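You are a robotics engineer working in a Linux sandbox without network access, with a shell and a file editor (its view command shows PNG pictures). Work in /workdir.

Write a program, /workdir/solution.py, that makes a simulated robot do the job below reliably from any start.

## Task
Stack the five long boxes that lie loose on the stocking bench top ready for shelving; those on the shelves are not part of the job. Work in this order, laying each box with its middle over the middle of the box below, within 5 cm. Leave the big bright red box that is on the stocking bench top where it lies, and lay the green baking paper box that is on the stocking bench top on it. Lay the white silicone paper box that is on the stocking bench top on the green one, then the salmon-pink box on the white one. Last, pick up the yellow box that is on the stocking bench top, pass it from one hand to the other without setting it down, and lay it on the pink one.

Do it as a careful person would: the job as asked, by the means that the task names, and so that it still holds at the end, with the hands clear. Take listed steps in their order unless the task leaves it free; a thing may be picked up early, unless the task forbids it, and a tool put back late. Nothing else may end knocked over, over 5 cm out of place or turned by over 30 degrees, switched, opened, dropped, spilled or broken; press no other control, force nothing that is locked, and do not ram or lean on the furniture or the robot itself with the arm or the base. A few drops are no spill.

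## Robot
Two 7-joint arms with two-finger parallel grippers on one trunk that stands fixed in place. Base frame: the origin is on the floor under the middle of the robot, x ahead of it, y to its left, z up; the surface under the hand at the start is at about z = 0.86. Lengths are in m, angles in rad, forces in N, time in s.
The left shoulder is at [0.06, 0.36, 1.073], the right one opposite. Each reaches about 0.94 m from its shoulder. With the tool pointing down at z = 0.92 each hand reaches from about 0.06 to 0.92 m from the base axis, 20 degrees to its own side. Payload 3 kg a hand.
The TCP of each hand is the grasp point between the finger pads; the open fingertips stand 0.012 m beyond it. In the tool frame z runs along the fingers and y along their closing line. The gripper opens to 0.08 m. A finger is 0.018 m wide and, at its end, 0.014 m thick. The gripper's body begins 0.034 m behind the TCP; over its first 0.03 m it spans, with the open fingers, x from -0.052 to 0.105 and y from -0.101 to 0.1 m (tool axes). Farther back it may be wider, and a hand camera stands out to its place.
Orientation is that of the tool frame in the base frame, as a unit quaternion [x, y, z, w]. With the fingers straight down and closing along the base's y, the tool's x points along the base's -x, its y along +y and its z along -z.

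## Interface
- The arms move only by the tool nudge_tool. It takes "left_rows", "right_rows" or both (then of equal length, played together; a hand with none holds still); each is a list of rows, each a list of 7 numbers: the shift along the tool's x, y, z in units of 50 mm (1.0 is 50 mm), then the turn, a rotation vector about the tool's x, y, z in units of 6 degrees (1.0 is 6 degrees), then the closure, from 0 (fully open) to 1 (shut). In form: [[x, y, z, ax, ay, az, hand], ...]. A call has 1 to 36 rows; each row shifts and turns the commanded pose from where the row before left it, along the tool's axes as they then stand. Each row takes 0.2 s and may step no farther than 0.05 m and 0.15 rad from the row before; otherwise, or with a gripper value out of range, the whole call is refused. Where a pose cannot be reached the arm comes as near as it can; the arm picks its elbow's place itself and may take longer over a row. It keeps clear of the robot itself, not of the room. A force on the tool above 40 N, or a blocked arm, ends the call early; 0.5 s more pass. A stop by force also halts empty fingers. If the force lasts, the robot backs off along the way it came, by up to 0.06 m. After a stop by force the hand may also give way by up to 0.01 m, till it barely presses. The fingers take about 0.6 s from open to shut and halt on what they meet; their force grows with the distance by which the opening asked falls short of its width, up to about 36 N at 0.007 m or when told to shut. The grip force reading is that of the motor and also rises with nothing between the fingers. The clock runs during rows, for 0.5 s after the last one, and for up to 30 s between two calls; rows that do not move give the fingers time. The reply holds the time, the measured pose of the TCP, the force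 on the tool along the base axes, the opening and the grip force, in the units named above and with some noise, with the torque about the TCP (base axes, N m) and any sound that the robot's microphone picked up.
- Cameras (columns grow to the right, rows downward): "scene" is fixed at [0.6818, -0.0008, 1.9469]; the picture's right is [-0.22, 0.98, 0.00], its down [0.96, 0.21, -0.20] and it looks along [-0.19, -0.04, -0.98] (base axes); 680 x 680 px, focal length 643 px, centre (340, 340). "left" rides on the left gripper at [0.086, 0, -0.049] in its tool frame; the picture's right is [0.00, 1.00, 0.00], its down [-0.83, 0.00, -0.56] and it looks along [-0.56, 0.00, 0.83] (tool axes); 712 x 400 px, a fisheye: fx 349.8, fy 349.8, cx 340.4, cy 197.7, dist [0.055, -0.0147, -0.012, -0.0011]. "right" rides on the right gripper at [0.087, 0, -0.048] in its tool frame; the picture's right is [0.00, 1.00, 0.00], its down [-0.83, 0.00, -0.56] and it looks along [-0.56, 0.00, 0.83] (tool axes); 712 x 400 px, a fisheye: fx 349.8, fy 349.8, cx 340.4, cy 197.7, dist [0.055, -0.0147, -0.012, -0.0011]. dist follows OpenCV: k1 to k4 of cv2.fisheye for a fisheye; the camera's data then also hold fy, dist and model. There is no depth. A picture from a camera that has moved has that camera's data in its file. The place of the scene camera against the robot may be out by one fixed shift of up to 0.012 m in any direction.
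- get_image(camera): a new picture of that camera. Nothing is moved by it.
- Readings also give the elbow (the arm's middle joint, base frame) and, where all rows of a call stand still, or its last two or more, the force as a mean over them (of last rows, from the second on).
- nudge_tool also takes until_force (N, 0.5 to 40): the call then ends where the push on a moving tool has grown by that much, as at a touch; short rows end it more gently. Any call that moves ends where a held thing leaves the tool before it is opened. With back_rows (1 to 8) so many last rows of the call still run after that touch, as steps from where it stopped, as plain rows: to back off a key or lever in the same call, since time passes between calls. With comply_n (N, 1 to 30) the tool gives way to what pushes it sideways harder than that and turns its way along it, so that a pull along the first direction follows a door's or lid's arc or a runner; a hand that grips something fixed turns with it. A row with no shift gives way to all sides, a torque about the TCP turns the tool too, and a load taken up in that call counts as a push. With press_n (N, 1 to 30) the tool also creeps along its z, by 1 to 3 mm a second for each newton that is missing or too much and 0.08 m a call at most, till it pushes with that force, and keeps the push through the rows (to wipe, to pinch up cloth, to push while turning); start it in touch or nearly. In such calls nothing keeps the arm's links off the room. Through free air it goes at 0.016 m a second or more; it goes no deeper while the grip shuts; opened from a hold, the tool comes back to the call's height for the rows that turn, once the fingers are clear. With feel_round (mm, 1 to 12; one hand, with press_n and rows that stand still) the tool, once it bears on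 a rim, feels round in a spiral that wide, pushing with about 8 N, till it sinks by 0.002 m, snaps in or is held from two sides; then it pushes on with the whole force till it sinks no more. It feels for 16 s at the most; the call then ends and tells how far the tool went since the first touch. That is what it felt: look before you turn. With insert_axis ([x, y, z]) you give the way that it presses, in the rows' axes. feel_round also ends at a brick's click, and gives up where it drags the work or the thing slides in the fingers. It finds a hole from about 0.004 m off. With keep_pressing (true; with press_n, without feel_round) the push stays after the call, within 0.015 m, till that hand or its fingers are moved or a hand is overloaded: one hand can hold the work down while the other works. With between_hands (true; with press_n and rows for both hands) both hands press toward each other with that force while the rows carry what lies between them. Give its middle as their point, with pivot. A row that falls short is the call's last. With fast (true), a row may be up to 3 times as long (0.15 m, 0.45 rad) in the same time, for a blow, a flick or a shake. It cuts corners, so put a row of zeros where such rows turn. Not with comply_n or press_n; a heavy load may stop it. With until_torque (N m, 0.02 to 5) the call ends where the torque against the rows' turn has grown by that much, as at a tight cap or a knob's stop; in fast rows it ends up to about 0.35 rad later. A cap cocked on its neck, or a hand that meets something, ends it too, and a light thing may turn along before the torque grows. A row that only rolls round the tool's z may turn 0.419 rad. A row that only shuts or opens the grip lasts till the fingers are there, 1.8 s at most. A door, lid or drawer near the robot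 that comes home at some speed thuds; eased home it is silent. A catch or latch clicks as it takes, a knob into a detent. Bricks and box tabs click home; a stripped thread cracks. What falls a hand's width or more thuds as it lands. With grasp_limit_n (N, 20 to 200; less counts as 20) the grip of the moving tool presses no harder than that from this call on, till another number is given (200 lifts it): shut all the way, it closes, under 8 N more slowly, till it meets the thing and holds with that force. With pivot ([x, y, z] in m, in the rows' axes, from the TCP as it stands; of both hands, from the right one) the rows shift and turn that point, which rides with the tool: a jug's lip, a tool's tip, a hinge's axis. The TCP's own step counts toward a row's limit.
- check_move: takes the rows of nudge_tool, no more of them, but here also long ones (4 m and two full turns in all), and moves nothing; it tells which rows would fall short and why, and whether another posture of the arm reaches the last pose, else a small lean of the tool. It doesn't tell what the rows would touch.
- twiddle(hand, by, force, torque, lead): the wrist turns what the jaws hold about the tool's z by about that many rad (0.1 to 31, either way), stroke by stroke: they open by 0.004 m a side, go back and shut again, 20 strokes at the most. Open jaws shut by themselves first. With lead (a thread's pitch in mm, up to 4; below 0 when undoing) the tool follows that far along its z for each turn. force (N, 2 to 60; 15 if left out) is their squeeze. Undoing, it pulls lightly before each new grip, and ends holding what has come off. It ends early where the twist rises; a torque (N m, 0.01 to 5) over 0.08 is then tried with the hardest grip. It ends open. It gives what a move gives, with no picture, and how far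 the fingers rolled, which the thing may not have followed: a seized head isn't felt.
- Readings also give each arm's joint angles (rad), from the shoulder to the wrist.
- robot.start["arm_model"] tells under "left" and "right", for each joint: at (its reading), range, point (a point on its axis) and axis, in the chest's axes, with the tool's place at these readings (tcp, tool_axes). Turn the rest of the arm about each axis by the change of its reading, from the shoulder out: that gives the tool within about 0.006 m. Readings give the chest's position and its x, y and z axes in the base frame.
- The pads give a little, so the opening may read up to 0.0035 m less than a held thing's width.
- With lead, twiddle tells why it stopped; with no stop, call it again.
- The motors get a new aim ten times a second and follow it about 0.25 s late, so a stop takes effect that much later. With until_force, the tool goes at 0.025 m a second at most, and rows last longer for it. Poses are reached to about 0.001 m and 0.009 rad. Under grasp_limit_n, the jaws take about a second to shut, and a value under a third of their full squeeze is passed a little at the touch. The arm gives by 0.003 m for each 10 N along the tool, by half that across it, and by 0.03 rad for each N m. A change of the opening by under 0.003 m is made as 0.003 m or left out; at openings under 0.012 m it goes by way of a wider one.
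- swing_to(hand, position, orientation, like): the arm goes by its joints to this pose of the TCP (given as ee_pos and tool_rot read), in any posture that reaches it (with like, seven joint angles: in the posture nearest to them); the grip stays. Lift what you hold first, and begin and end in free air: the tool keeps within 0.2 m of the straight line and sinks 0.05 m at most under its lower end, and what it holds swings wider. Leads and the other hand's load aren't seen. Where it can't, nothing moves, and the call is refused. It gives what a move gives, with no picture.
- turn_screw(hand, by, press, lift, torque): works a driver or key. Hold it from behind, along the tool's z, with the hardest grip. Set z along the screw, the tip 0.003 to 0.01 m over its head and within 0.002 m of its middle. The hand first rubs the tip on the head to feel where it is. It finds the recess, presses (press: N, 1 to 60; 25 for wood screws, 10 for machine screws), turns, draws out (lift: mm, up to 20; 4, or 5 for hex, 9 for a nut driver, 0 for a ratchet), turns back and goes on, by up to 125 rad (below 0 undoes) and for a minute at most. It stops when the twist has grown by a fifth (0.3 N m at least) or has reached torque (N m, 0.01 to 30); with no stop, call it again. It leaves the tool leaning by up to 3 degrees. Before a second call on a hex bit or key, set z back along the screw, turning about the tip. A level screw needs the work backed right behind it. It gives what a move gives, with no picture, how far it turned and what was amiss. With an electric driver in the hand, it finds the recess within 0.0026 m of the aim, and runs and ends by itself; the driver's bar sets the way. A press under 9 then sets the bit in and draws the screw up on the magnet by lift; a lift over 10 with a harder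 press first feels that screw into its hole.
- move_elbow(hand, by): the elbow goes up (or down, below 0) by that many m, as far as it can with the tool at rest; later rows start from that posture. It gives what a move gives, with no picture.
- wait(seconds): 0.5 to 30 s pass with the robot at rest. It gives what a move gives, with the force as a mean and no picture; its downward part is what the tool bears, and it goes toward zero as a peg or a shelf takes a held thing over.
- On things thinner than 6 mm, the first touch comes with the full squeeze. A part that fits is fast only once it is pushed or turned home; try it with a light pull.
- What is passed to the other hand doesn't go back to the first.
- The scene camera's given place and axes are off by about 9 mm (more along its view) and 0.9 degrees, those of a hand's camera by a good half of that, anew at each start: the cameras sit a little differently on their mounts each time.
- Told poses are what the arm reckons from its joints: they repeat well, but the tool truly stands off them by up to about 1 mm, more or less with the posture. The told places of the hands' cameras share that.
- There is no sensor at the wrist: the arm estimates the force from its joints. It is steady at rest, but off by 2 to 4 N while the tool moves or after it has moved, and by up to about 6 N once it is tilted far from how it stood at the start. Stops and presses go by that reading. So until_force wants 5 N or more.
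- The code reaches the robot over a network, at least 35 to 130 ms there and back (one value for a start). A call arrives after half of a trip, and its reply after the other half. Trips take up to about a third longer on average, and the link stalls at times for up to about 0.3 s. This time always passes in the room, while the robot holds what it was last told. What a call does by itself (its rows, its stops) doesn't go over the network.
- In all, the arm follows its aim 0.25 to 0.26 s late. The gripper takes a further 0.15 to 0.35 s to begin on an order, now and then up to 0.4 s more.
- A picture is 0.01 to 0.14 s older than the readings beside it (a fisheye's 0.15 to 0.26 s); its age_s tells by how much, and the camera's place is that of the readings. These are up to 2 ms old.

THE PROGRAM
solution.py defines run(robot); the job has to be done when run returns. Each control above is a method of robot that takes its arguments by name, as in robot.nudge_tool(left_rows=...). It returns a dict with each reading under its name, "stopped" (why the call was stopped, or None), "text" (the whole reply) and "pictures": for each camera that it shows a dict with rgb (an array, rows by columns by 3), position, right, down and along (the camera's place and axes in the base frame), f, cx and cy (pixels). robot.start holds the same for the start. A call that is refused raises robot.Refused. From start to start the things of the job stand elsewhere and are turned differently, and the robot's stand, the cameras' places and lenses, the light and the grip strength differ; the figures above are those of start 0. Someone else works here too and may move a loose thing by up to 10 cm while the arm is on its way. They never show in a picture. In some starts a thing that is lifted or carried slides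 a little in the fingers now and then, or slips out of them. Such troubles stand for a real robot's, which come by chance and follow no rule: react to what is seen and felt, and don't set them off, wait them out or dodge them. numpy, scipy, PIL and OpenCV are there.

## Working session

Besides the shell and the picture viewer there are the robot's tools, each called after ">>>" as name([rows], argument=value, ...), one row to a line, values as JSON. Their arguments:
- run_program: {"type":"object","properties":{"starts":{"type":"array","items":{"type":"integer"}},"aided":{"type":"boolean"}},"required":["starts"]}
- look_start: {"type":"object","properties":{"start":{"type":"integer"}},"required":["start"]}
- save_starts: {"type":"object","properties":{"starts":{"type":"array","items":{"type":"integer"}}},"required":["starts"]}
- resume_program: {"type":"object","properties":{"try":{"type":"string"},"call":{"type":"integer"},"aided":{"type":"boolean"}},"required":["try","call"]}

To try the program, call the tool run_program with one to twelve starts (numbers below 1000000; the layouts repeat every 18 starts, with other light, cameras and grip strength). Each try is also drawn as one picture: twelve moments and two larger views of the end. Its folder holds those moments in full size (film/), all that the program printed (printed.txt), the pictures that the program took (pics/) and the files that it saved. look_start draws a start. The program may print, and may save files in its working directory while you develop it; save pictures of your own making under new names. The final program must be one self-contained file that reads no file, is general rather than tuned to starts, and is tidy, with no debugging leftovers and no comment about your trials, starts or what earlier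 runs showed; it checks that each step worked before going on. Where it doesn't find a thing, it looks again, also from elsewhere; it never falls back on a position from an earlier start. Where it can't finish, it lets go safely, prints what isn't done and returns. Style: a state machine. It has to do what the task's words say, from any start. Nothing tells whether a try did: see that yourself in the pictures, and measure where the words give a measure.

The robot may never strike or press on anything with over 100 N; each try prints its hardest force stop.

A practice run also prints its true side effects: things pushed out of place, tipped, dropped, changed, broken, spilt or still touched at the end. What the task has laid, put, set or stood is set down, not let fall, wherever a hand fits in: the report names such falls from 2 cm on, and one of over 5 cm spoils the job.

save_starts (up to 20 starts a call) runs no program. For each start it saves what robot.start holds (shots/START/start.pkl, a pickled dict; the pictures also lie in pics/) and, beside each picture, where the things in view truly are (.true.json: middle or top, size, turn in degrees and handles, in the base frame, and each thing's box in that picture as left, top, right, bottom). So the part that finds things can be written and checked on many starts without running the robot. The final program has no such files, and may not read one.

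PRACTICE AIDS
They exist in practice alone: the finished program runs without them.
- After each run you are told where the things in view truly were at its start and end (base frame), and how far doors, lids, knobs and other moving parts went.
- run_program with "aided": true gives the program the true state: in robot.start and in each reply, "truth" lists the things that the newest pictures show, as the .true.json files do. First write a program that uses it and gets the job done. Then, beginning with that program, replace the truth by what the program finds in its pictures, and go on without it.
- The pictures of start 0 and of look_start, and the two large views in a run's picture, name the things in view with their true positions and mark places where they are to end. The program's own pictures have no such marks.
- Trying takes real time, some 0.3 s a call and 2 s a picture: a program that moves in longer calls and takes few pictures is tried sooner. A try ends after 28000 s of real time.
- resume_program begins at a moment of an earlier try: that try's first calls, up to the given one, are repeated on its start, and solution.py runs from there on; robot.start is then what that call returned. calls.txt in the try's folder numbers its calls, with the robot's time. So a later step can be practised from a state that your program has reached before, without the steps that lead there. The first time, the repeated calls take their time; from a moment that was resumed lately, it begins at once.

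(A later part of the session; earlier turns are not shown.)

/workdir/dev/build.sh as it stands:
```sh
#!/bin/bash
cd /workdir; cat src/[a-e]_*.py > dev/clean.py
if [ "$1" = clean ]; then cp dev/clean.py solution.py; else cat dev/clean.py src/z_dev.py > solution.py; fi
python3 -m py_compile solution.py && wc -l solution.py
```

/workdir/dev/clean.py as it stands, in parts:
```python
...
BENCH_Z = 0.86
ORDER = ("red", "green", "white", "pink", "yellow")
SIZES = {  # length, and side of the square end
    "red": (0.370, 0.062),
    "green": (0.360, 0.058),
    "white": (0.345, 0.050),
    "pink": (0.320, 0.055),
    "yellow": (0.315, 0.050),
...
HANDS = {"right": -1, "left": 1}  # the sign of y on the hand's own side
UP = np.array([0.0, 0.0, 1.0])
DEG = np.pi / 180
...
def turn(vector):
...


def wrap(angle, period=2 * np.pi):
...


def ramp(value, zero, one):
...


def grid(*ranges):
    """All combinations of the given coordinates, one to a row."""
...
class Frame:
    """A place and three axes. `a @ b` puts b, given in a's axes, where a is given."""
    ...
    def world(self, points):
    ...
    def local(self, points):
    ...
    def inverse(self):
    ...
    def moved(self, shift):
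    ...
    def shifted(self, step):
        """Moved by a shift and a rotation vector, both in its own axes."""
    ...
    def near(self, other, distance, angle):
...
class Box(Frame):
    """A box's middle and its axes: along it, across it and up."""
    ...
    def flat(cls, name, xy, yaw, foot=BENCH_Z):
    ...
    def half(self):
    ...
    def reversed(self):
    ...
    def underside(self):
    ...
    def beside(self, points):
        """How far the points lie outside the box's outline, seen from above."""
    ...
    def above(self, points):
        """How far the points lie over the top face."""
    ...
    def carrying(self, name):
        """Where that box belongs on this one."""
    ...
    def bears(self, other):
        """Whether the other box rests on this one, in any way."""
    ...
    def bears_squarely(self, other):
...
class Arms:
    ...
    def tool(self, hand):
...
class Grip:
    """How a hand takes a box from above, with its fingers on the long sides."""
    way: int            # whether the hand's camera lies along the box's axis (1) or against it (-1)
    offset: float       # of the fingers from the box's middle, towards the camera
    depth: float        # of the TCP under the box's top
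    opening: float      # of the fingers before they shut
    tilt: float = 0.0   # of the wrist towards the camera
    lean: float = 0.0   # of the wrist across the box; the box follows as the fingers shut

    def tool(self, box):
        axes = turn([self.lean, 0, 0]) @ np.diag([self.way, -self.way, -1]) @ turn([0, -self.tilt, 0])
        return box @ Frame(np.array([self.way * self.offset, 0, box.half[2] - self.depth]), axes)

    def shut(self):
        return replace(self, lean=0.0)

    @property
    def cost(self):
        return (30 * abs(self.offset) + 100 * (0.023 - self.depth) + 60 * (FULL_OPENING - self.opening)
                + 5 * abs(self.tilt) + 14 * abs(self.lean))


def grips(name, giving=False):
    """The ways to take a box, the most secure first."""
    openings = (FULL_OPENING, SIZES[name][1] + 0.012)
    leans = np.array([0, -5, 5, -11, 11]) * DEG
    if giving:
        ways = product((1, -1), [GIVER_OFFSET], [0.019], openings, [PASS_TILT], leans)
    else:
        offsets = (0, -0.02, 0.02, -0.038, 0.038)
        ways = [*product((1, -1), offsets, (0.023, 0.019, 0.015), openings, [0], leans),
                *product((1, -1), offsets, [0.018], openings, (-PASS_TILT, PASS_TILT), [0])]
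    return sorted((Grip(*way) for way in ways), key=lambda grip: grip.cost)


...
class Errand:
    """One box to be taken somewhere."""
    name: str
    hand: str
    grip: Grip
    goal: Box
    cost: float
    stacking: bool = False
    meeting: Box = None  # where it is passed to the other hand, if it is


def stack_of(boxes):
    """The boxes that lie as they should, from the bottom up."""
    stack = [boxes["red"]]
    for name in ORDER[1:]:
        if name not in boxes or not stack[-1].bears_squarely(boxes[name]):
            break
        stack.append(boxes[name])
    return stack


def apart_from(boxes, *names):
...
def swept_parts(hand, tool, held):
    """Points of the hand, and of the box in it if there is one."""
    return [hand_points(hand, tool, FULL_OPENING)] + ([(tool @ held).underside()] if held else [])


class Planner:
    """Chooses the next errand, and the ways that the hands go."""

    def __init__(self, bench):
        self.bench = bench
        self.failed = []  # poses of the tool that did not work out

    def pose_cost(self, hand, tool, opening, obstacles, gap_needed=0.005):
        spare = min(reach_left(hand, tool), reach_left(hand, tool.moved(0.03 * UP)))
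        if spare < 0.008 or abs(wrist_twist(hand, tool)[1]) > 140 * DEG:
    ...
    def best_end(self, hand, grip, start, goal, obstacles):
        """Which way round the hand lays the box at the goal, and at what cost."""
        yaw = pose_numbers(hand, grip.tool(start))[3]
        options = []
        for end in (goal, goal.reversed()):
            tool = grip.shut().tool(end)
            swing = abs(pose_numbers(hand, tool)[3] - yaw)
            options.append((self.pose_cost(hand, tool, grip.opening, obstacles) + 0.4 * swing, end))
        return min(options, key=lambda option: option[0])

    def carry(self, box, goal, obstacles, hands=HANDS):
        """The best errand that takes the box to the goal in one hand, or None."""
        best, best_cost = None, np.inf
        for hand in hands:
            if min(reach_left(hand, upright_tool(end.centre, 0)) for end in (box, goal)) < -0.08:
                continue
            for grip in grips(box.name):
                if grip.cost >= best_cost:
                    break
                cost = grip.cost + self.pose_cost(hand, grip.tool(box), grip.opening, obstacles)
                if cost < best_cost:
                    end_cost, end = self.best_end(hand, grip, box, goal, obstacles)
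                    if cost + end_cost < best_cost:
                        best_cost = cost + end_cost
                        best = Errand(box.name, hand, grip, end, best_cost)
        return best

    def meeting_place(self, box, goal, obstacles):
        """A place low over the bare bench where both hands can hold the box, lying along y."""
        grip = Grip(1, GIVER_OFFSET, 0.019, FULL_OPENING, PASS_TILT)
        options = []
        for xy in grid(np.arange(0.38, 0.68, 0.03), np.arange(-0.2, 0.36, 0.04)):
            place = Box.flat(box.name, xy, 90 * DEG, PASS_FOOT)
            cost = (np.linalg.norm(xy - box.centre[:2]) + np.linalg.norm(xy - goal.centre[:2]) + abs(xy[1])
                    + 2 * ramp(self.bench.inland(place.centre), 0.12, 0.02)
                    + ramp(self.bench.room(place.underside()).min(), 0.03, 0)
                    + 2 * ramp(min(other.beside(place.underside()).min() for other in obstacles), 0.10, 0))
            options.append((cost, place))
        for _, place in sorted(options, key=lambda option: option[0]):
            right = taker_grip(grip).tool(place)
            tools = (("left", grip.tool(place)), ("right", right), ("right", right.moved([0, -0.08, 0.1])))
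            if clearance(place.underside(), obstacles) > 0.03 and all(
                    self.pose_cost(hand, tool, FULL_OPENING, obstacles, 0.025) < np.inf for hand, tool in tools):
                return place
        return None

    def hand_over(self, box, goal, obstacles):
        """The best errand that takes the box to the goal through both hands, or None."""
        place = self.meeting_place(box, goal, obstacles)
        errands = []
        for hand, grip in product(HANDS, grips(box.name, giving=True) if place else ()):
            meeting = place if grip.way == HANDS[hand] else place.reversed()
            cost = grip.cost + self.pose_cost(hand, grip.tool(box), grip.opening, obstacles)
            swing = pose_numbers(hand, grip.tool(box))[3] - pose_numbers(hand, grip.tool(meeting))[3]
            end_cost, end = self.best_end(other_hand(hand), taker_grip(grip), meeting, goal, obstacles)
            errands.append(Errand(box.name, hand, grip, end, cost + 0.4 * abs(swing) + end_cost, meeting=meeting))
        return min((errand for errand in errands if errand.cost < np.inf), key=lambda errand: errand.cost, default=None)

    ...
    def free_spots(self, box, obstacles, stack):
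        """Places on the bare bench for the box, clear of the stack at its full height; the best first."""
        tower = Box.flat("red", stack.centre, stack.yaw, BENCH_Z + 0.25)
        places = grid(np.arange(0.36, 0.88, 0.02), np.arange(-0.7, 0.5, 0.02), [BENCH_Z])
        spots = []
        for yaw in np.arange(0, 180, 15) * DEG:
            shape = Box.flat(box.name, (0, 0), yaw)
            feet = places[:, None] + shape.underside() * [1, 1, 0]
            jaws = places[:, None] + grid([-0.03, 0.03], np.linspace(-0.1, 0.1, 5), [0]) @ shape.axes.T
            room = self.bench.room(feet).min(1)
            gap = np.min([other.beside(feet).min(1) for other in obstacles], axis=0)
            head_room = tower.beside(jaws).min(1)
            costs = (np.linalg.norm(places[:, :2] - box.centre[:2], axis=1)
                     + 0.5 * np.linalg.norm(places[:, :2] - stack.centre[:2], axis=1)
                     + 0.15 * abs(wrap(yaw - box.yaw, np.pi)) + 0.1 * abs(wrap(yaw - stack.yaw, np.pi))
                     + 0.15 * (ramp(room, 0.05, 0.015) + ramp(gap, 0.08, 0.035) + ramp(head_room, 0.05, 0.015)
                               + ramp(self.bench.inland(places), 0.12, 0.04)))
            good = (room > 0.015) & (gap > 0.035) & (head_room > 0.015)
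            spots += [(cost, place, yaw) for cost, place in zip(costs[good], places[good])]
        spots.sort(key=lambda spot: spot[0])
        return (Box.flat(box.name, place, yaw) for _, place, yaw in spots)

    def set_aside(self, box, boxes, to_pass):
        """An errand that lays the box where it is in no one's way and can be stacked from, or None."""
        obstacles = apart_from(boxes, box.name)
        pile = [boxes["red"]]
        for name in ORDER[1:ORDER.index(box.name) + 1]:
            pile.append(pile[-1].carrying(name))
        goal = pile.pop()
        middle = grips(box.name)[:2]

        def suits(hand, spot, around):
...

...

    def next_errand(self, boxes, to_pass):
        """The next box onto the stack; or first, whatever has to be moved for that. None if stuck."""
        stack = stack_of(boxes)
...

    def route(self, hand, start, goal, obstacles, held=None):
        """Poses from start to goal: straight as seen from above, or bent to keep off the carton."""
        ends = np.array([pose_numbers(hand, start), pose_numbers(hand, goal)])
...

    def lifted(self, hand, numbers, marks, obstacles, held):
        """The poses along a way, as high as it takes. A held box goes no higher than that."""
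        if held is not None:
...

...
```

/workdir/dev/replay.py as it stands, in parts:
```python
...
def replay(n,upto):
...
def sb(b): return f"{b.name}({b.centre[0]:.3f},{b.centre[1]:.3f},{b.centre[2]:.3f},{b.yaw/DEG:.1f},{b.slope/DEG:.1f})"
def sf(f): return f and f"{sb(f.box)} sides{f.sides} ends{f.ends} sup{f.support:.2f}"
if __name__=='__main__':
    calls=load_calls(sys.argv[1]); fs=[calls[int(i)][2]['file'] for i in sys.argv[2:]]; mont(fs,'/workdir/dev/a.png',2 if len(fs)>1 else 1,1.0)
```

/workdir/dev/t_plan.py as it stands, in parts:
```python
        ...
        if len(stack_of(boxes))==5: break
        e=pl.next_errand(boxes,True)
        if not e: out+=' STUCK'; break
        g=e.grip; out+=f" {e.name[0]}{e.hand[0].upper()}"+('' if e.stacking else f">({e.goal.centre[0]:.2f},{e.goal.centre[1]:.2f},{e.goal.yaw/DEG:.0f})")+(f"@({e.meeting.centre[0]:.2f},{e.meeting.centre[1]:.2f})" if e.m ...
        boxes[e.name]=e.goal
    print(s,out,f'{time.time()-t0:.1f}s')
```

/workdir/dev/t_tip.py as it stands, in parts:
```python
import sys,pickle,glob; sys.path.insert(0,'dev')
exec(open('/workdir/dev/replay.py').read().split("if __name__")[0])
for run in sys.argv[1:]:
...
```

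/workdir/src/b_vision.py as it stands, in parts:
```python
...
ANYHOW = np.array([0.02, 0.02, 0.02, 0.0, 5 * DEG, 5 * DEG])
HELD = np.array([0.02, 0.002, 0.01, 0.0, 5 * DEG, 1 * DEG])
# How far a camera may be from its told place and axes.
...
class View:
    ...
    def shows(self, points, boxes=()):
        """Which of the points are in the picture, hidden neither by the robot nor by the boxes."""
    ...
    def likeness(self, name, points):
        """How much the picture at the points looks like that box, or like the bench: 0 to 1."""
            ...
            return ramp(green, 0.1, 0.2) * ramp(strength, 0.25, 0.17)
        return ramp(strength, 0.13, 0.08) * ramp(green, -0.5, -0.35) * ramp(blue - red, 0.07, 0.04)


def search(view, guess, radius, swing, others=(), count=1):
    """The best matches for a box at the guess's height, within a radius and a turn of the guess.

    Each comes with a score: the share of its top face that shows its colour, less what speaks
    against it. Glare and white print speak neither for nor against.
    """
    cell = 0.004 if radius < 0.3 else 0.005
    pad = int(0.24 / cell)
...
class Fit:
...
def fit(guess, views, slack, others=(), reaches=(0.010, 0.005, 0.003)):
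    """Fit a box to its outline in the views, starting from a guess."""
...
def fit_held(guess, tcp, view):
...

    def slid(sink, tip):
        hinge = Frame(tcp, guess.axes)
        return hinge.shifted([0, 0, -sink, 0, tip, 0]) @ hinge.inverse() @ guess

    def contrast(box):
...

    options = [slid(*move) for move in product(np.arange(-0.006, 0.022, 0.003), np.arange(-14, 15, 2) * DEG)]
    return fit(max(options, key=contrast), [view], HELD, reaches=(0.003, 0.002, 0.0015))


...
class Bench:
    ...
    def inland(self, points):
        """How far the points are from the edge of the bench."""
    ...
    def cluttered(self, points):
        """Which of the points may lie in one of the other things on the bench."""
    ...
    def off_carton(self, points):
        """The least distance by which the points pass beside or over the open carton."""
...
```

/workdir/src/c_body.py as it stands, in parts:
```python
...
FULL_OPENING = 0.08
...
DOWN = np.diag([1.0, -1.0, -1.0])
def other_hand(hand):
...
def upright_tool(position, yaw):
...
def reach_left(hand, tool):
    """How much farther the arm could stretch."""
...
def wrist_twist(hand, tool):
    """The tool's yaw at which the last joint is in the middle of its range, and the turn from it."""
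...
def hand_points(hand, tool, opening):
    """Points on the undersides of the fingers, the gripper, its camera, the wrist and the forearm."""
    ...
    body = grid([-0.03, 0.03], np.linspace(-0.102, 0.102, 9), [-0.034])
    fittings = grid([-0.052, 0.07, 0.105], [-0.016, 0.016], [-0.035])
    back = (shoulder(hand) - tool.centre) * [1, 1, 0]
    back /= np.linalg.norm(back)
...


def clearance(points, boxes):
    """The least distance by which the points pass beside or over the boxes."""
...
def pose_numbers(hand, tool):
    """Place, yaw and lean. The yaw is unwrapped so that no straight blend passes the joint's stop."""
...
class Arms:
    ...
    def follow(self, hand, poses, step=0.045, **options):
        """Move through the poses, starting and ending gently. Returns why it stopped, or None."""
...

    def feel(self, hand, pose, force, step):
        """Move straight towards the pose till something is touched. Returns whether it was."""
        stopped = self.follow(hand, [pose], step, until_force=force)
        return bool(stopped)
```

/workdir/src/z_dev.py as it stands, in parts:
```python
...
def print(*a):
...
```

```bash
cd /workdir && grep -n '^survey\|^plan' runs/012_start15/log.txt | head -6 | cut -c1-260; cat > dev/t15.py <<'E'
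import sys; sys.path.insert(0,'dev')
exec(open('/workdir/dev/replay.py').read().split("if __name__")[0])
j=replay('12:15',21); b=j.boxes; pl=j.planner
print([sb(x) for x in b.values()], pl.bench.carton)
w=b['white']; later=apart_from({**b,'green':b['red'].carrying('green')},'white')
for obs in (apart_from(b,'white'),later):
    print(sorted((round(g.cost+pl.pose_cost(h,g.tool(w),g.opening,obs),2),h,g.offset,g.depth,round(g.lean/DEG),round(g.tilt/DEG)) for h in HANDS for g in grips('white'))[:3])
print(pl.set_aside(w,b,True))
E
python3 dev/t15.py
```

```text
1:survey    t7 call5 cpu4.1 r(0.658,-0.381,0.891,-87,0.0)e[-2,-0,0,-0.5,t0] g(0.490,-0.323,0.889,86,0.0)e[2,1,0,-0.3,t0] y(0.451,0.155,0.885,81,0.0)e[2,1,0,0.3,t0] p(0.705,0.132,0.887,-90,0.0)e[-2,0,-1,-0.2,t0] w(0.749,-0.220,0.885,-87,0.0)e[-1,-0,0,-0.3,t0] c
2:plan      t7 call5 cpu0.6 white right aside c4.0 grip[1.0, 0.0, 0.015, 0.08, 0.0, -5.0] goal [0.56  0.08  0.885] -90 meet None
8:survey    t36 call19 cpu1.7 r(0.657,-0.382,0.891,-86,0.0)e[-1,-0,0,-0.4,t0] g(0.490,-0.324,0.889,86,0.0)e[1,1,0,-0.3,t0] y(0.451,0.156,0.885,81,0.0)e[3,1,0,0.3,t0] p(0.705,0.132,0.887,-90,0.0)e[-2,0,-1,-0.2,t0] w(0.732,-0.220,0.885,-88,0.0)e[-1,0,0,0.4,t0] c
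9:plan      t36 call19 cpu0.2 green right stack c0.1 grip[-1.0, 0.0, 0.023, 0.08, 0.0, 0.0] goal [ 0.657 -0.382  0.951] 94 meet None
16:plan      t66 call40 cpu0.5 green right aside c0.0 grip[-1.0, 0.0, 0.023, 0.08, 0.0, 0.0] goal [ 0.48  -0.42   0.889] 90 meet None
22:plan      t90 call57 cpu0.2 green right stack c0.0 grip[-1.0, 0.0, 0.023, 0.08, 0.0, 0.0] goal [ 0.657 -0.382  0.951] 94 meet None
Setback in lay: the right hand did not get there: stopped in row 4 (right hand): the held thing left the tool; the commanded pose is now the measured one
halt: limit
['red(0.657,-0.382,0.891,-86.4,0.0)', 'green(0.490,-0.323,0.889,85.8,0.0)', 'yellow(0.451,0.156,0.885,81.3,0.0)', 'pink(0.705,0.132,0.887,-90.2,0.0)', 'white(0.732,-0.220,0.885,-87.6,0.0)'] (np.float64(0.8250000000000006), np.float64(-0.08499999999999919), np.float64(0.6350000000000012))
[(np.float64(5.69), 'right', 0, 0.023, -11, 0), (np.float64(6.03), 'right', 0, 0.019, -11, 0), (np.float64(6.29), 'right', -0.02, 0.023, -11, 0)]
[(np.float64(inf), 'left', -0.038, 0.015, -11, 0), (np.float64(inf), 'left', -0.038, 0.015, -11, 0), (np.float64(inf), 'left', -0.038, 0.015, -11, 0)]
None
```

```bash
cd /workdir && cp -r src src_v1 && python3 - <<'E'
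import re
def sub(f,a,b):
    s=open(f).read(); assert s.count(a)==1,(f,a,s.count(a)); open(f,'w').write(s.replace(a,b))
V='src/b_vision.py'
sub(V,'HELD = np.array([0.02, 0.002, 0.01, 0.0, 5 * DEG, 1 * DEG])','HELD = np.array([0.02, 0.005, 0.01, 0.0, 5 * DEG, 1.5 * DEG])')
sub(V,'''        return ramp(strength, 0.13, 0.08) * ramp(green, -0.5, -0.35) * ramp(blue - red, 0.07, 0.04)
''','''        return ramp(strength, 0.13, 0.08) * ramp(green, -0.5, -0.35) * ramp(blue - red, 0.07, 0.04)

    def colour_share(self, box, others=()):
        """The share of the box's top face that shows its colour; None if too little can be judged."""
        face = box.world(grid(np.linspace(-0.95, 0.95, 30), np.linspace(-0.7, 0.7, 5), [1]) * box.half)
        seen = face[self.shows(face, others)]
        like = self.likeness(box.name, seen)
        judged = np.sum(like + (1 - like) * (1 - self.likeness("glare", seen)))
        return like.sum() / judged if judged > 0.2 * len(face) else None
''')
sub(V,'''    def slid(sink, tip):
        hinge = Frame(tcp, guess.axes)
        return hinge.shifted([0, 0, -sink, 0, tip, 0]) @ hinge.inverse() @ guess
''','''    def slid(aside, sink, tip):
        hinge = Frame(tcp, guess.axes)
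        return hinge.shifted([0, aside, -sink, 0, tip, 0]) @ hinge.inverse() @ guess
''')
sub(V,'''    options = [slid(*move) for move in product(np.arange(-0.006, 0.022, 0.003), np.arange(-14, 15, 2) * DEG)]
    return fit(max(options, key=contrast), [view], HELD, reaches=(0.003, 0.002, 0.0015))
''','''    moves = product((-0.0025, 0, 0.0025), np.arange(-0.006, 0.022, 0.003), np.arange(-14, 15, 2) * DEG)
    return fit(max((slid(*move) for move in moves), key=contrast), [view], HELD, reaches=(0.003, 0.002, 0.0015))
''')
B='src/c_body.py'
sub(B,'''    fittings = grid([-0.052, 0.07, 0.105], [-0.016, 0.016], [-0.035])
''','''    fittings = [[x, y, z] for (x, z), y in product(((-0.052, -0.047), (0.07, -0.04), (0.105, -0.04)), (-0.016, 0.016))]
''')
sub(B,'''    def feel(self, hand, pose, force, step):
        """Move straight towards the pose till something is touched. Returns whether it was."""
        stopped = self.follow(hand, [pose], step, until_force=force)
        return bool(stopped)
''','''    def ease_to(self, hand, pose):
        """Move slowly to the pose, stopping at a touch. Returns whether the hand got there."""
        for _ in range(2):
            if not self.follow(hand, [pose], 0.005, until_force=9):
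                break
        return self.tool(hand).near(pose, 0.005, 3 * DEG)

    def touch_down(self, hand, pose):
        """Sink till the hand or its load bears on something. Returns whether that was near the pose."""
        for _ in range(3):
            touched = self.follow(hand, [pose.moved(-0.012 * UP)], 0.003, until_force=6)
            height = self.tool(hand).centre[2] - pose.centre[2]
            if not touched or height < 0.005:
                break
        return bool(touched) and height < 0.02
''')
E
cat > src/d_plan.py <<'E'


# ---------------------------------------------------------------- planning

PASS_TILT = 14 * DEG    # both wrists lean outward, so that the fingers can be close together
PASS_DEPTH = 0.018
GIVER_OFFSET = 0.047    # from the middle of the box; much more, and it tips in the fingers
TAKER_OFFSET = 0.041
PASS_FOOT = BENCH_Z + 0.07
CARRY_FOOT = BENCH_Z + 0.045
CLUTTER_TOP = BENCH_Z + 0.10
LAY_HEIGHT = 0.04       # of a box over its goal, as it comes in from the side
AWKWARD = 4.5           # the cost from which a grip is better avoided


@dataclass(frozen=True)
class Grip:
    """How a hand takes a box from above, with its fingers on the long sides."""
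    way: int            # whether the hand's camera lies along the box's axis (1) or against it (-1)
    offset: float       # of the fingers from the box's middle, towards the camera
    depth: float        # of the TCP under the box's top
    opening: float      # of the fingers before they shut
    tilt: float = 0.0   # of the wrist towards the camera
    lean: float = 0.0   # of the wrist across the box; the box follows as the fingers shut

    def tool(self, box):
        axes = turn([self.lean, 0, 0]) @ np.diag([self.way, -self.way, -1]) @ turn([0, -self.tilt, 0])
        return box @ Frame(np.array([self.way * self.offset, 0, box.half[2] - self.depth]), axes)

    def shut(self):
        return replace(self, lean=0.0)

    @property
    def cost(self):
        return (30 * abs(self.offset) + 100 * (0.023 - self.depth) + 60 * (FULL_OPENING - self.opening)
                + 5 * abs(self.tilt) + 14 * abs(self.lean))


@dataclass(frozen=True)
class Press:
    """How a hand sets its fingertips on a box's top, one behind the other, to draw it over the bench."""
    way: int            # on which side of the box the hand's camera lies
    offset: float       # of the fingers from the box's middle
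    tilt: float         # of the wrist towards the camera
    opening: float = FULL_OPENING

    def tool(self, box):
        axes = turn(self.way * 90 * DEG * UP) @ DOWN @ turn([0, -self.tilt, 0])
        fingertip = np.array([0.009, 0, 0.012])
        return box @ Frame(np.array([self.offset, 0, box.half[2]]) - axes @ fingertip, axes)

    @property
    def cost(self):
        return 20 * abs(self.offset) + 2 * self.tilt


def grips(name, giving=False):
    """The ways to take a box, the most secure first."""
    openings = (FULL_OPENING, SIZES[name][1] + 0.012)
    leans = np.array([0, -5, 5, -11, 11]) * DEG
    if giving:
        ways = product((1, -1), [GIVER_OFFSET], [PASS_DEPTH], openings, [PASS_TILT], leans[:3])
    else:
        offsets = (0, -0.02, 0.02, -0.038, 0.038)
        ways = [*product((1, -1), offsets, (0.023, 0.019, 0.015), openings, [0], leans),
                *product((1, -1), offsets, [0.018], openings, (-8 * DEG, 8 * DEG), [0])]
    return sorted((Grip(*way) for way in ways), key=lambda grip: grip.cost)


def taker_grip(giver_grip):
    return Grip(-giver_grip.way, TAKER_OFFSET, PASS_DEPTH, FULL_OPENING, PASS_TILT)


@dataclass
class Errand:
    """One box to be taken somewhere."""
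    name: str
    hand: str
    grip: object  # a Grip, or a Press
    goal: Box
    cost: float
    stacking: bool = False
    meeting: Box = None  # where it is passed to the other hand, if it is


def cheapest(errands):
    return min((errand for errand in errands if errand.cost < np.inf), key=lambda errand: errand.cost, default=None)


def stack_of(boxes):
    """The boxes that lie as they should, from the bottom up."""
    stack = [boxes["red"]]
    for name in ORDER[1:]:
        if name not in boxes or not stack[-1].bears_squarely(boxes[name]):
            break
        stack.append(boxes[name])
    return stack


def stages(boxes, name):
    """How the other boxes lie now, and after each one is stacked, till it is this box's turn."""
    future, stack = dict(boxes), stack_of(boxes)
    layouts = [apart_from(future, name)]
    for index in range(len(stack), ORDER.index(name)):
        future[ORDER[index]] = future[ORDER[index - 1]].carrying(ORDER[index])
        layouts.append(apart_from(future, name))
    return layouts


def apart_from(boxes, *names):
    return [box for name, box in boxes.items() if name not in names]


def swept_parts(hand, tool, held):
    """Points of the hand, and of the box in it if there is one."""
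    return [hand_points(hand, tool, FULL_OPENING)] + ([(tool @ held).underside()] if held else [])


class Planner:
    """Chooses the next errand, and the ways that the hands go."""

    def __init__(self, bench):
        self.bench = bench
        self.failed = []   # poses of the tool that did not work out
        self.taker = None  # the hand to which the last box has been passed

    def pose_cost(self, hand, tool, opening, obstacles, gap_needed=0.005):
        spare = min(reach_left(hand, tool), reach_left(hand, tool.moved(0.03 * UP)))
        if spare < 0.008 or abs(wrist_twist(hand, tool)[1]) > 140 * DEG:
            return np.inf
        points = hand_points(hand, tool, opening)
        gap = min(clearance(points, obstacles), self.bench.off_carton(points) + 0.003) - gap_needed
        if gap < 0:
            return np.inf
        low = points[points[:, 2] < CLUTTER_TOP]
        return (2 * ramp(gap, 0.012, 0) + ramp(spare, 0.035, 0.008) + 0.15 * self.bench.cluttered(low).sum()
                + 0.3 * abs(wrap(tool.yaw - HANDS[hand] * 90 * DEG))
                + 2 * sum(tool.near(failed, 0.012, 4 * DEG) for failed in self.failed))

    def take_cost(self, box, obstacles, hands=HANDS, limit=np.inf):
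        """The cost of the best grip on the box; infinite if there is none under the limit."""
        best = limit
        for grip, hand in product(grips(box.name), hands):
            if grip.cost >= best:
                break
            best = min(best, grip.cost + self.pose_cost(hand, grip.tool(box), grip.opening, obstacles))
        return best if best < limit and not any(box.bears(other) for other in obstacles) else np.inf

    def best_end(self, hand, grip, start, goal, obstacles):
        """Which way round the hand lays the box at the goal, and at what cost."""
        yaw = pose_numbers(hand, grip.tool(start))[3]
        options = []
        for end in (goal, goal.reversed()):
            tool = grip.shut().tool(end)
            swing = abs(pose_numbers(hand, tool)[3] - yaw)
            options.append((self.pose_cost(hand, tool, grip.opening, obstacles) + 0.4 * swing, end))
        return min(options, key=lambda option: option[0])

    def carry(self, box, goal, obstacles, hands):
        """The best errand that takes the box to the goal in one hand, or None."""
        best, best_cost = None, np.inf
        for hand in hands:
            if min(reach_left(hand, upright_tool(end.centre, 0)) for end in (box, goal)) < -0.08:
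                continue
            for grip in grips(box.name):
                if grip.cost >= best_cost:
                    break
                cost = grip.cost + self.pose_cost(hand, grip.tool(box), grip.opening, obstacles)
                if cost < best_cost:
                    end_cost, end = self.best_end(hand, grip, box, goal, obstacles)
                    if cost + end_cost < best_cost:
                        best_cost = cost + end_cost
                        best = Errand(box.name, hand, grip, end, best_cost)
        return best

    def meeting_place(self, box, goal, obstacles):
        """A place low over the bare bench where both hands can hold the box, lying along y."""
        grip = Grip(1, GIVER_OFFSET, PASS_DEPTH, FULL_OPENING, PASS_TILT)
        options = []
        for xy in grid(np.arange(0.38, 0.68, 0.03), np.arange(-0.2, 0.36, 0.04)):
            place = Box.flat(box.name, xy, 90 * DEG, PASS_FOOT)
            cost = (np.linalg.norm(xy - box.centre[:2]) + np.linalg.norm(xy - goal.centre[:2]) + abs(xy[1])
                    + 2 * ramp(self.bench.inland(place.centre), 0.12, 0.02)
                    + ramp(self.bench.room(place.underside()).min(), 0.03, 0)
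                    + 2 * ramp(min(other.beside(place.underside()).min() for other in obstacles), 0.10, 0))
            options.append((cost, place))
        for _, place in sorted(options, key=lambda option: option[0]):
            right = taker_grip(grip).tool(place)
            tools = (("left", grip.tool(place)), ("right", right), ("right", right.moved([0, -0.08, 0.1])))
            if clearance(place.underside(), obstacles) > 0.03 and all(
                    self.pose_cost(hand, tool, FULL_OPENING, obstacles, 0.025) < np.inf for hand, tool in tools):
                return place
        return None

    def hand_over(self, box, goal, obstacles):
        """The best errand that takes the box to the goal through both hands, or None."""
        place = self.meeting_place(box, goal, obstacles)
        errands = []
        for hand, grip in product(HANDS, grips(box.name, giving=True) if place else ()):
            meeting = place if grip.way == HANDS[hand] else place.reversed()
            cost = grip.cost + self.pose_cost(hand, grip.tool(box), grip.opening, obstacles)
            swing = pose_numbers(hand, grip.tool(box))[3] - pose_numbers(hand, grip.tool(meeting))[3]
            end_cost, end = self.best_end(other_hand(hand), taker_grip(grip), meeting, goal, obstacles)
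            errands.append(Errand(box.name, hand, grip, end, cost + 0.4 * abs(swing) + end_cost, meeting=meeting))
        return cheapest(errands)

    def stacking(self, box, goal, obstacles):
        """The best errand that lays the box on the stack, or None. A passed box stays with its taker."""
        if box.name != ORDER[-1]:
            errand = self.carry(box, goal, obstacles, HANDS)
        elif self.taker and self.take_cost(box, obstacles, [self.taker]) < np.inf:
            errand = self.carry(box, goal, obstacles, [self.taker])
        else:
            errand = self.hand_over(box, goal, obstacles)
        return errand and replace(errand, stacking=True)

    def free_spots(self, box, obstacles, stack):
        """Places on the bare bench for the box, clear of the stack at its full height; the best first."""
        tower = Box.flat("red", stack.centre, stack.yaw, BENCH_Z + 0.25)
        places = grid(np.arange(0.36, 0.88, 0.02), np.arange(-0.7, 0.5, 0.02), [BENCH_Z])
        spots = []
        for yaw in np.arange(0, 180, 15) * DEG:
            shape = Box.flat(box.name, (0, 0), yaw)
            feet = places[:, None] + shape.underside() * [1, 1, 0]
            jaws = places[:, None] + grid([-0.03, 0.03], np.linspace(-0.1, 0.1, 5), [0]) @ shape.axes.T
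            room = self.bench.room(feet).min(1)
            gap = np.min([other.beside(feet).min(1) for other in obstacles], axis=0)
            head_room = tower.beside(jaws).min(1)
            costs = (np.linalg.norm(places[:, :2] - box.centre[:2], axis=1)
                     + 0.5 * np.linalg.norm(places[:, :2] - stack.centre[:2], axis=1)
                     + 0.15 * abs(wrap(yaw - box.yaw, np.pi)) + 0.1 * abs(wrap(yaw - stack.yaw, np.pi))
                     + 0.15 * (ramp(room, 0.05, 0.015) + ramp(gap, 0.08, 0.035) + ramp(head_room, 0.05, 0.015)
                               + ramp(self.bench.inland(places), 0.12, 0.04)))
            good = (room > 0.015) & (gap > 0.035) & (head_room > 0.015)
            spots += [(cost, place, yaw) for cost, place in zip(costs[good], places[good])]
        spots.sort(key=lambda spot: spot[0])
        return (Box.flat(box.name, place, yaw) for _, place, yaw in spots)

    def set_aside(self, box, boxes):
        """An errand that lays the box where it is in no one's way and can be stacked from, or None."""
        obstacles = apart_from(boxes, box.name)
        pile = [boxes["red"]]
        for name in ORDER[1:ORDER.index(box.name) + 1]:
            pile.append(pile[-1].carrying(name))
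        goal = pile.pop()
        movers = [hand for hand in HANDS if self.take_cost(box, obstacles, [hand]) < np.inf]
        pickers = [hand for hand in HANDS if self.take_cost(goal, pile, [hand]) < np.inf]
        if box.name == ORDER[-1] and self.taker in movers:
            movers = pickers = [self.taker]
        elif box.name == ORDER[-1]:
            pickers = [other_hand(hand) for hand in pickers]
        for spot in self.free_spots(box, obstacles, boxes["red"]) if movers and pickers else ():
            if max(self.take_cost(spot, obstacles, movers, 1.0), self.take_cost(spot, obstacles + pile, pickers, 1.0)) < 1:
                errand = self.carry(box, spot, obstacles, movers)
                if errand:
                    return errand
        return None

    def pull_clear(self, box, boxes):
        """An errand that draws a box which lies too close to another to where it can be taken, or None."""
        obstacles = apart_from(boxes, box.name)
        if box.foot > BENCH_Z + 0.008 or box.slope > 3 * DEG or any(box.bears(other) for other in obstacles):
            return None
        presses = [Press(*way) for way in product((1, -1), (0, -0.05, 0.05), np.array([0, 15, 28]) * DEG)]
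        starts = [(press.cost + self.pose_cost(hand, press.tool(box), press.opening, obstacles), hand, press)
                  for hand, press in product(HANDS, presses)]
        starts = sorted((start for start in starts if start[0] < np.inf), key=lambda start: start[0])[:8]

        def gaps(place):
            return np.array([other.beside(place.underside()).min() for other in obstacles])

        errands, least_gaps = [], np.minimum(gaps(box) - 0.002, 0.01)
        least_room = min(self.bench.room(box.underside()).min() - 0.001, 0.008)
        for heading in np.arange(0, 360, 30) * DEG:
            movers = starts
            for distance in np.arange(0.02, 0.21, 0.02):
                goal = box.shifted([distance * np.cos(heading), distance * np.sin(heading), 0, 0, 0, 0])
                movers = [(cost, hand, press) for cost, hand, press in movers
                          if self.pose_cost(hand, press.tool(goal), press.opening, obstacles) < np.inf]
                if (not movers or (gaps(goal) < least_gaps).any() or self.bench.inland(goal.centre) < 0.045
                        or self.bench.room(goal.underside()).min() < least_room):
                    break
                cost, hand, press = movers[0]
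                errands.append(Errand(box.name, hand, press, goal,
                                      cost + 15 * distance + self.take_cost(goal, obstacles, limit=3.0)))
        return cheapest(errands)

    def free_up(self, box, boxes):
        """An errand after which the box is easier to take, or None."""
        if self.take_cost(box, apart_from(boxes, box.name)) < AWKWARD + 1:
            return self.set_aside(box, boxes) or self.pull_clear(box, boxes)
        return self.pull_clear(box, boxes) or self.set_aside(box, boxes)

    def next_errand(self, boxes):
        """The next box onto the stack; or first, whatever has to be moved for that. None if stuck."""
        stack = stack_of(boxes)
        box = boxes[ORDER[len(stack)]]
        obstacles = apart_from(boxes, box.name)
        loose = [other for other in obstacles if other not in stack]
        on_top = [other for other in loose if any(below.bears(other) for below in (box, *stack))]
        if on_top:
            return self.set_aside(max(on_top, key=lambda other: other.top), boxes)
        for other in loose:
            costs = [self.take_cost(other, layout) for layout in stages(boxes, other.name)]
            if costs[-1] >= max(AWKWARD, costs[0] + 1) and costs[0] <= min(costs):
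                errand = self.free_up(other, boxes)
                if errand:
                    return errand
        errand = self.take_cost(box, obstacles) > AWKWARD + 1 and self.pull_clear(box, boxes)
        errand = errand or self.stacking(box, stack[-1].carrying(box.name), obstacles) or self.free_up(box, boxes)
        if errand:
            return errand
        for other in loose:
            if self.take_cost(box, apart_from(boxes, box.name, other.name)) < np.inf:
                return self.free_up(other, boxes)
        return self.set_aside(stack[-1], boxes) if len(stack) > 1 else None

    def route(self, hand, start, goal, obstacles, held=None):
        """Poses from start to goal: straight as seen from above, or bent to keep off the carton."""
        ends = np.array([pose_numbers(hand, start), pose_numbers(hand, goal)])
        length = np.linalg.norm(ends[1, :2] - ends[0, :2]) + 0.2 * abs(ends[1, 3] - ends[0, 3])
        marks = np.linspace(0, length, int(length / 0.012) + 2)
        options = []
        for bend in (0.0, 0.06, 0.12, 0.18):
            numbers = np.linspace(*ends, len(marks))
            numbers[:, 0] -= np.minimum(bend, np.minimum(marks, length - marks))
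            poses = self.lifted(hand, numbers, marks, obstacles, held)
            gaps = [self.bench.off_carton(part) for pose in poses for part in swept_parts(hand, pose, held)]
            options.append((np.sum(ramp(np.array(gaps), 0.035, -0.035) ** 2) + bend, poses))
            if min(gaps) > 0.035:
                break
        return min(options, key=lambda option: option[0])[1] + [goal]

    def lifted(self, hand, numbers, marks, obstacles, held):
        """The poses along a way, as high as it takes. A held box goes no higher than that."""
        if held is not None:
            numbers[:, 2] = BENCH_Z
        gap = 0.03 if held is not None else 0.04
        for _ in range(2):
            needed = []
            for pose in (within_reach(hand, numbers_pose(row)) for row in numbers):
                points = np.vstack(swept_parts(hand, pose, held))
                lifts = [0.0, CARRY_FOOT - points[:, 2].min(), *(CLUTTER_TOP - points[self.bench.cluttered(points), 2])]
                for box in obstacles:
                    lifts.extend(LAY_HEIGHT - box.above(points[box.beside(points) < gap]))
                needed.append(pose.centre[2] + max(lifts))
            numbers[:, 2] = np.max(needed - 3 * np.abs(marks[:, None] - marks), axis=1)
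        return [within_reach(hand, numbers_pose(row)) for row in numbers]

    def side_step(self, hand, held, start, goal, obstacles):
        """A pose beside the stack, in which the scene camera sees both the stack and the held box."""
        options = []
        for side in (-0.16, -0.13, 0.13, 0.16):
            place = goal.shifted([0, side, 0, 0, 0, 0]).moved(LAY_HEIGHT * UP)
            tool = place @ held.inverse()
            beneath = [box for box in obstacles if box.foot < BENCH_Z + 0.03]
            cost = (np.linalg.norm(place.centre[:2] - start.centre[:2]) - 2 * abs(side)
                    + 0.5 * (goal.local(start.centre)[1] * side < -0.008)
                    + 0.6 * ramp(self.bench.inland(place.centre), 0.06, 0.0)
                    + 0.3 * ramp(min(box.beside(place.underside()).min() for box in beneath), 0.02, 0)
                    + 0.6 * self.bench.cluttered(place.underside()).any()
                    + 3 * ramp(self.bench.off_carton(np.vstack(swept_parts(hand, tool, held))), 0.05, 0.01)
                    + 5 * max(0.0, 0.02 - reach_left(hand, tool)))
            options.append((cost, within_reach(hand, tool, 0.015)))
        return min(options, key=lambda option: option[0])[1]
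E
sed -i 's/pl.next_errand(boxes,True)/pl.next_errand(boxes)/' dev/t_plan.py
python3 - <<'E'
s=open('/workdir/dev/t_plan.py').read()
s=s.replace('''        g=e.grip; out+=''','''        g=e.grip
        if isinstance(g,Press): out+=f" {e.name[0]}{e.hand[0].upper()}pull{np.round(e.goal.centre-boxes[e.name].centre,2)[:2]}c{e.cost:.1f}"; boxes[e.name]=e.goal; continue
        out+=''')
open('/workdir/dev/t_plan.py','w').write(s)
E
dev/build.sh && python3 dev/t_plan.py
```

```text
1639 solution.py
0  wR>(0.82,-0.36,-90)[0.038,0.015,0.080,0,0]c5.9 gRc0.1 wRc1.1 pL>(0.64,0.16,-105)c0.3 pRc0.7 yL@(0.53,0.00)c3.4 1.2s
1  gR[0,0.015,0.080,0,0]c1.2 wRc0.6 pL>(0.70,0.08,-90)[0,0.019,0.080,0,0]c0.6 pR[0.02,0.023,0.080,0,0]c0.8 yL@(0.50,0.08)c4.2 0.7s
2  gR[0,0.019,0.080,0,0]c3.2 wRc1.4 pL[0.02,0.023,0.080,0,0]c1.4 yL@(0.50,0.24)c4.0 0.4s
3  wR>(0.82,-0.42,-90)[0,0.015,0.080,0,0]c3.1 gRc0.3 wRc1.0 pL>(0.50,-0.18,-90)c0.0 pRc0.0 yL@(0.53,0.00)c3.4 1.3s
4  gRc0.4 wR[0.02,0.023,0.080,0,0]c2.8 pRc0.5 yL@(0.50,0.00)c3.3 0.2s
5  gR[-0.02,0.023,0.080,0,0]c1.1 wRc0.6 pRc0.4 yL@(0.44,0.04)c3.7 0.1s
6  gRc0.0 wRc0.8 pR[0,0.023,0.080,0,11]c3.4 yL@(0.47,0.00)c3.3 0.1s
7  wR>(0.72,-0.38,90)[0.02,0.015,0.080,0,0]c3.8 gRc0.8 wRc0.9 pRc0.2 yL@(0.38,0.00)c4.2 0.9s
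8  gLc0.2 wR[0,0.023,0.080,0,-5]c2.8 pLc0.9 yL@(0.53,0.16)c3.6 0.1s
9  gR[0,0.019,0.080,0,0]c1.5 wRc0.4 pR[0.02,0.023,0.080,0,5]c2.9 yL@(0.53,0.16)c3.3 0.2s
10  gL[0,0.015,0.080,0,0]c1.3 wRc0.5 pLc0.0 yR@(0.53,0.32)c3.7 0.1s
11  gRc0.1 wRc0.7 pLc0.0 yR@(0.38,0.00)c3.4 0.1s
12  gR[0,0.015,0.080,0,0]c1.3 wRc1.0 pRc0.0 yL@(0.38,0.00)c3.6 0.2s
13  gR[0,0.015,0.080,0,0]c1.4 wRc0.8 pL[0.038,0.023,0.080,0,0]c1.5 yL@(0.47,0.00)c3.3 0.2s
14  gRc0.1 wR[0,0.023,0.080,0,5]c2.5 pL>(0.56,0.00,-90)c0.7 pRc0.3 yL@(0.59,0.08)c3.3 0.6s
15  wR>(0.56,0.06,90)[0,0.015,0.080,0,5]c4.0 gRc0.1 wR[0,0.019,0.080,0,0]c0.8 pR[0.038,0.023,0.080,0,0]c1.8 yL@(0.50,0.00)c3.3 0.8s
16  gR[0,0.019,0.080,0,0]c1.6 wR[-0.02,0.023,0.080,0,0]c1.4 pLc0.1 yL@(0.44,0.32)c3.6 0.2s
17  gRc0.3 wRc1.8 pL[0.038,0.018,0.080,8,0]c3.0 yL@(0.44,0.16)c3.4 0.2s
```

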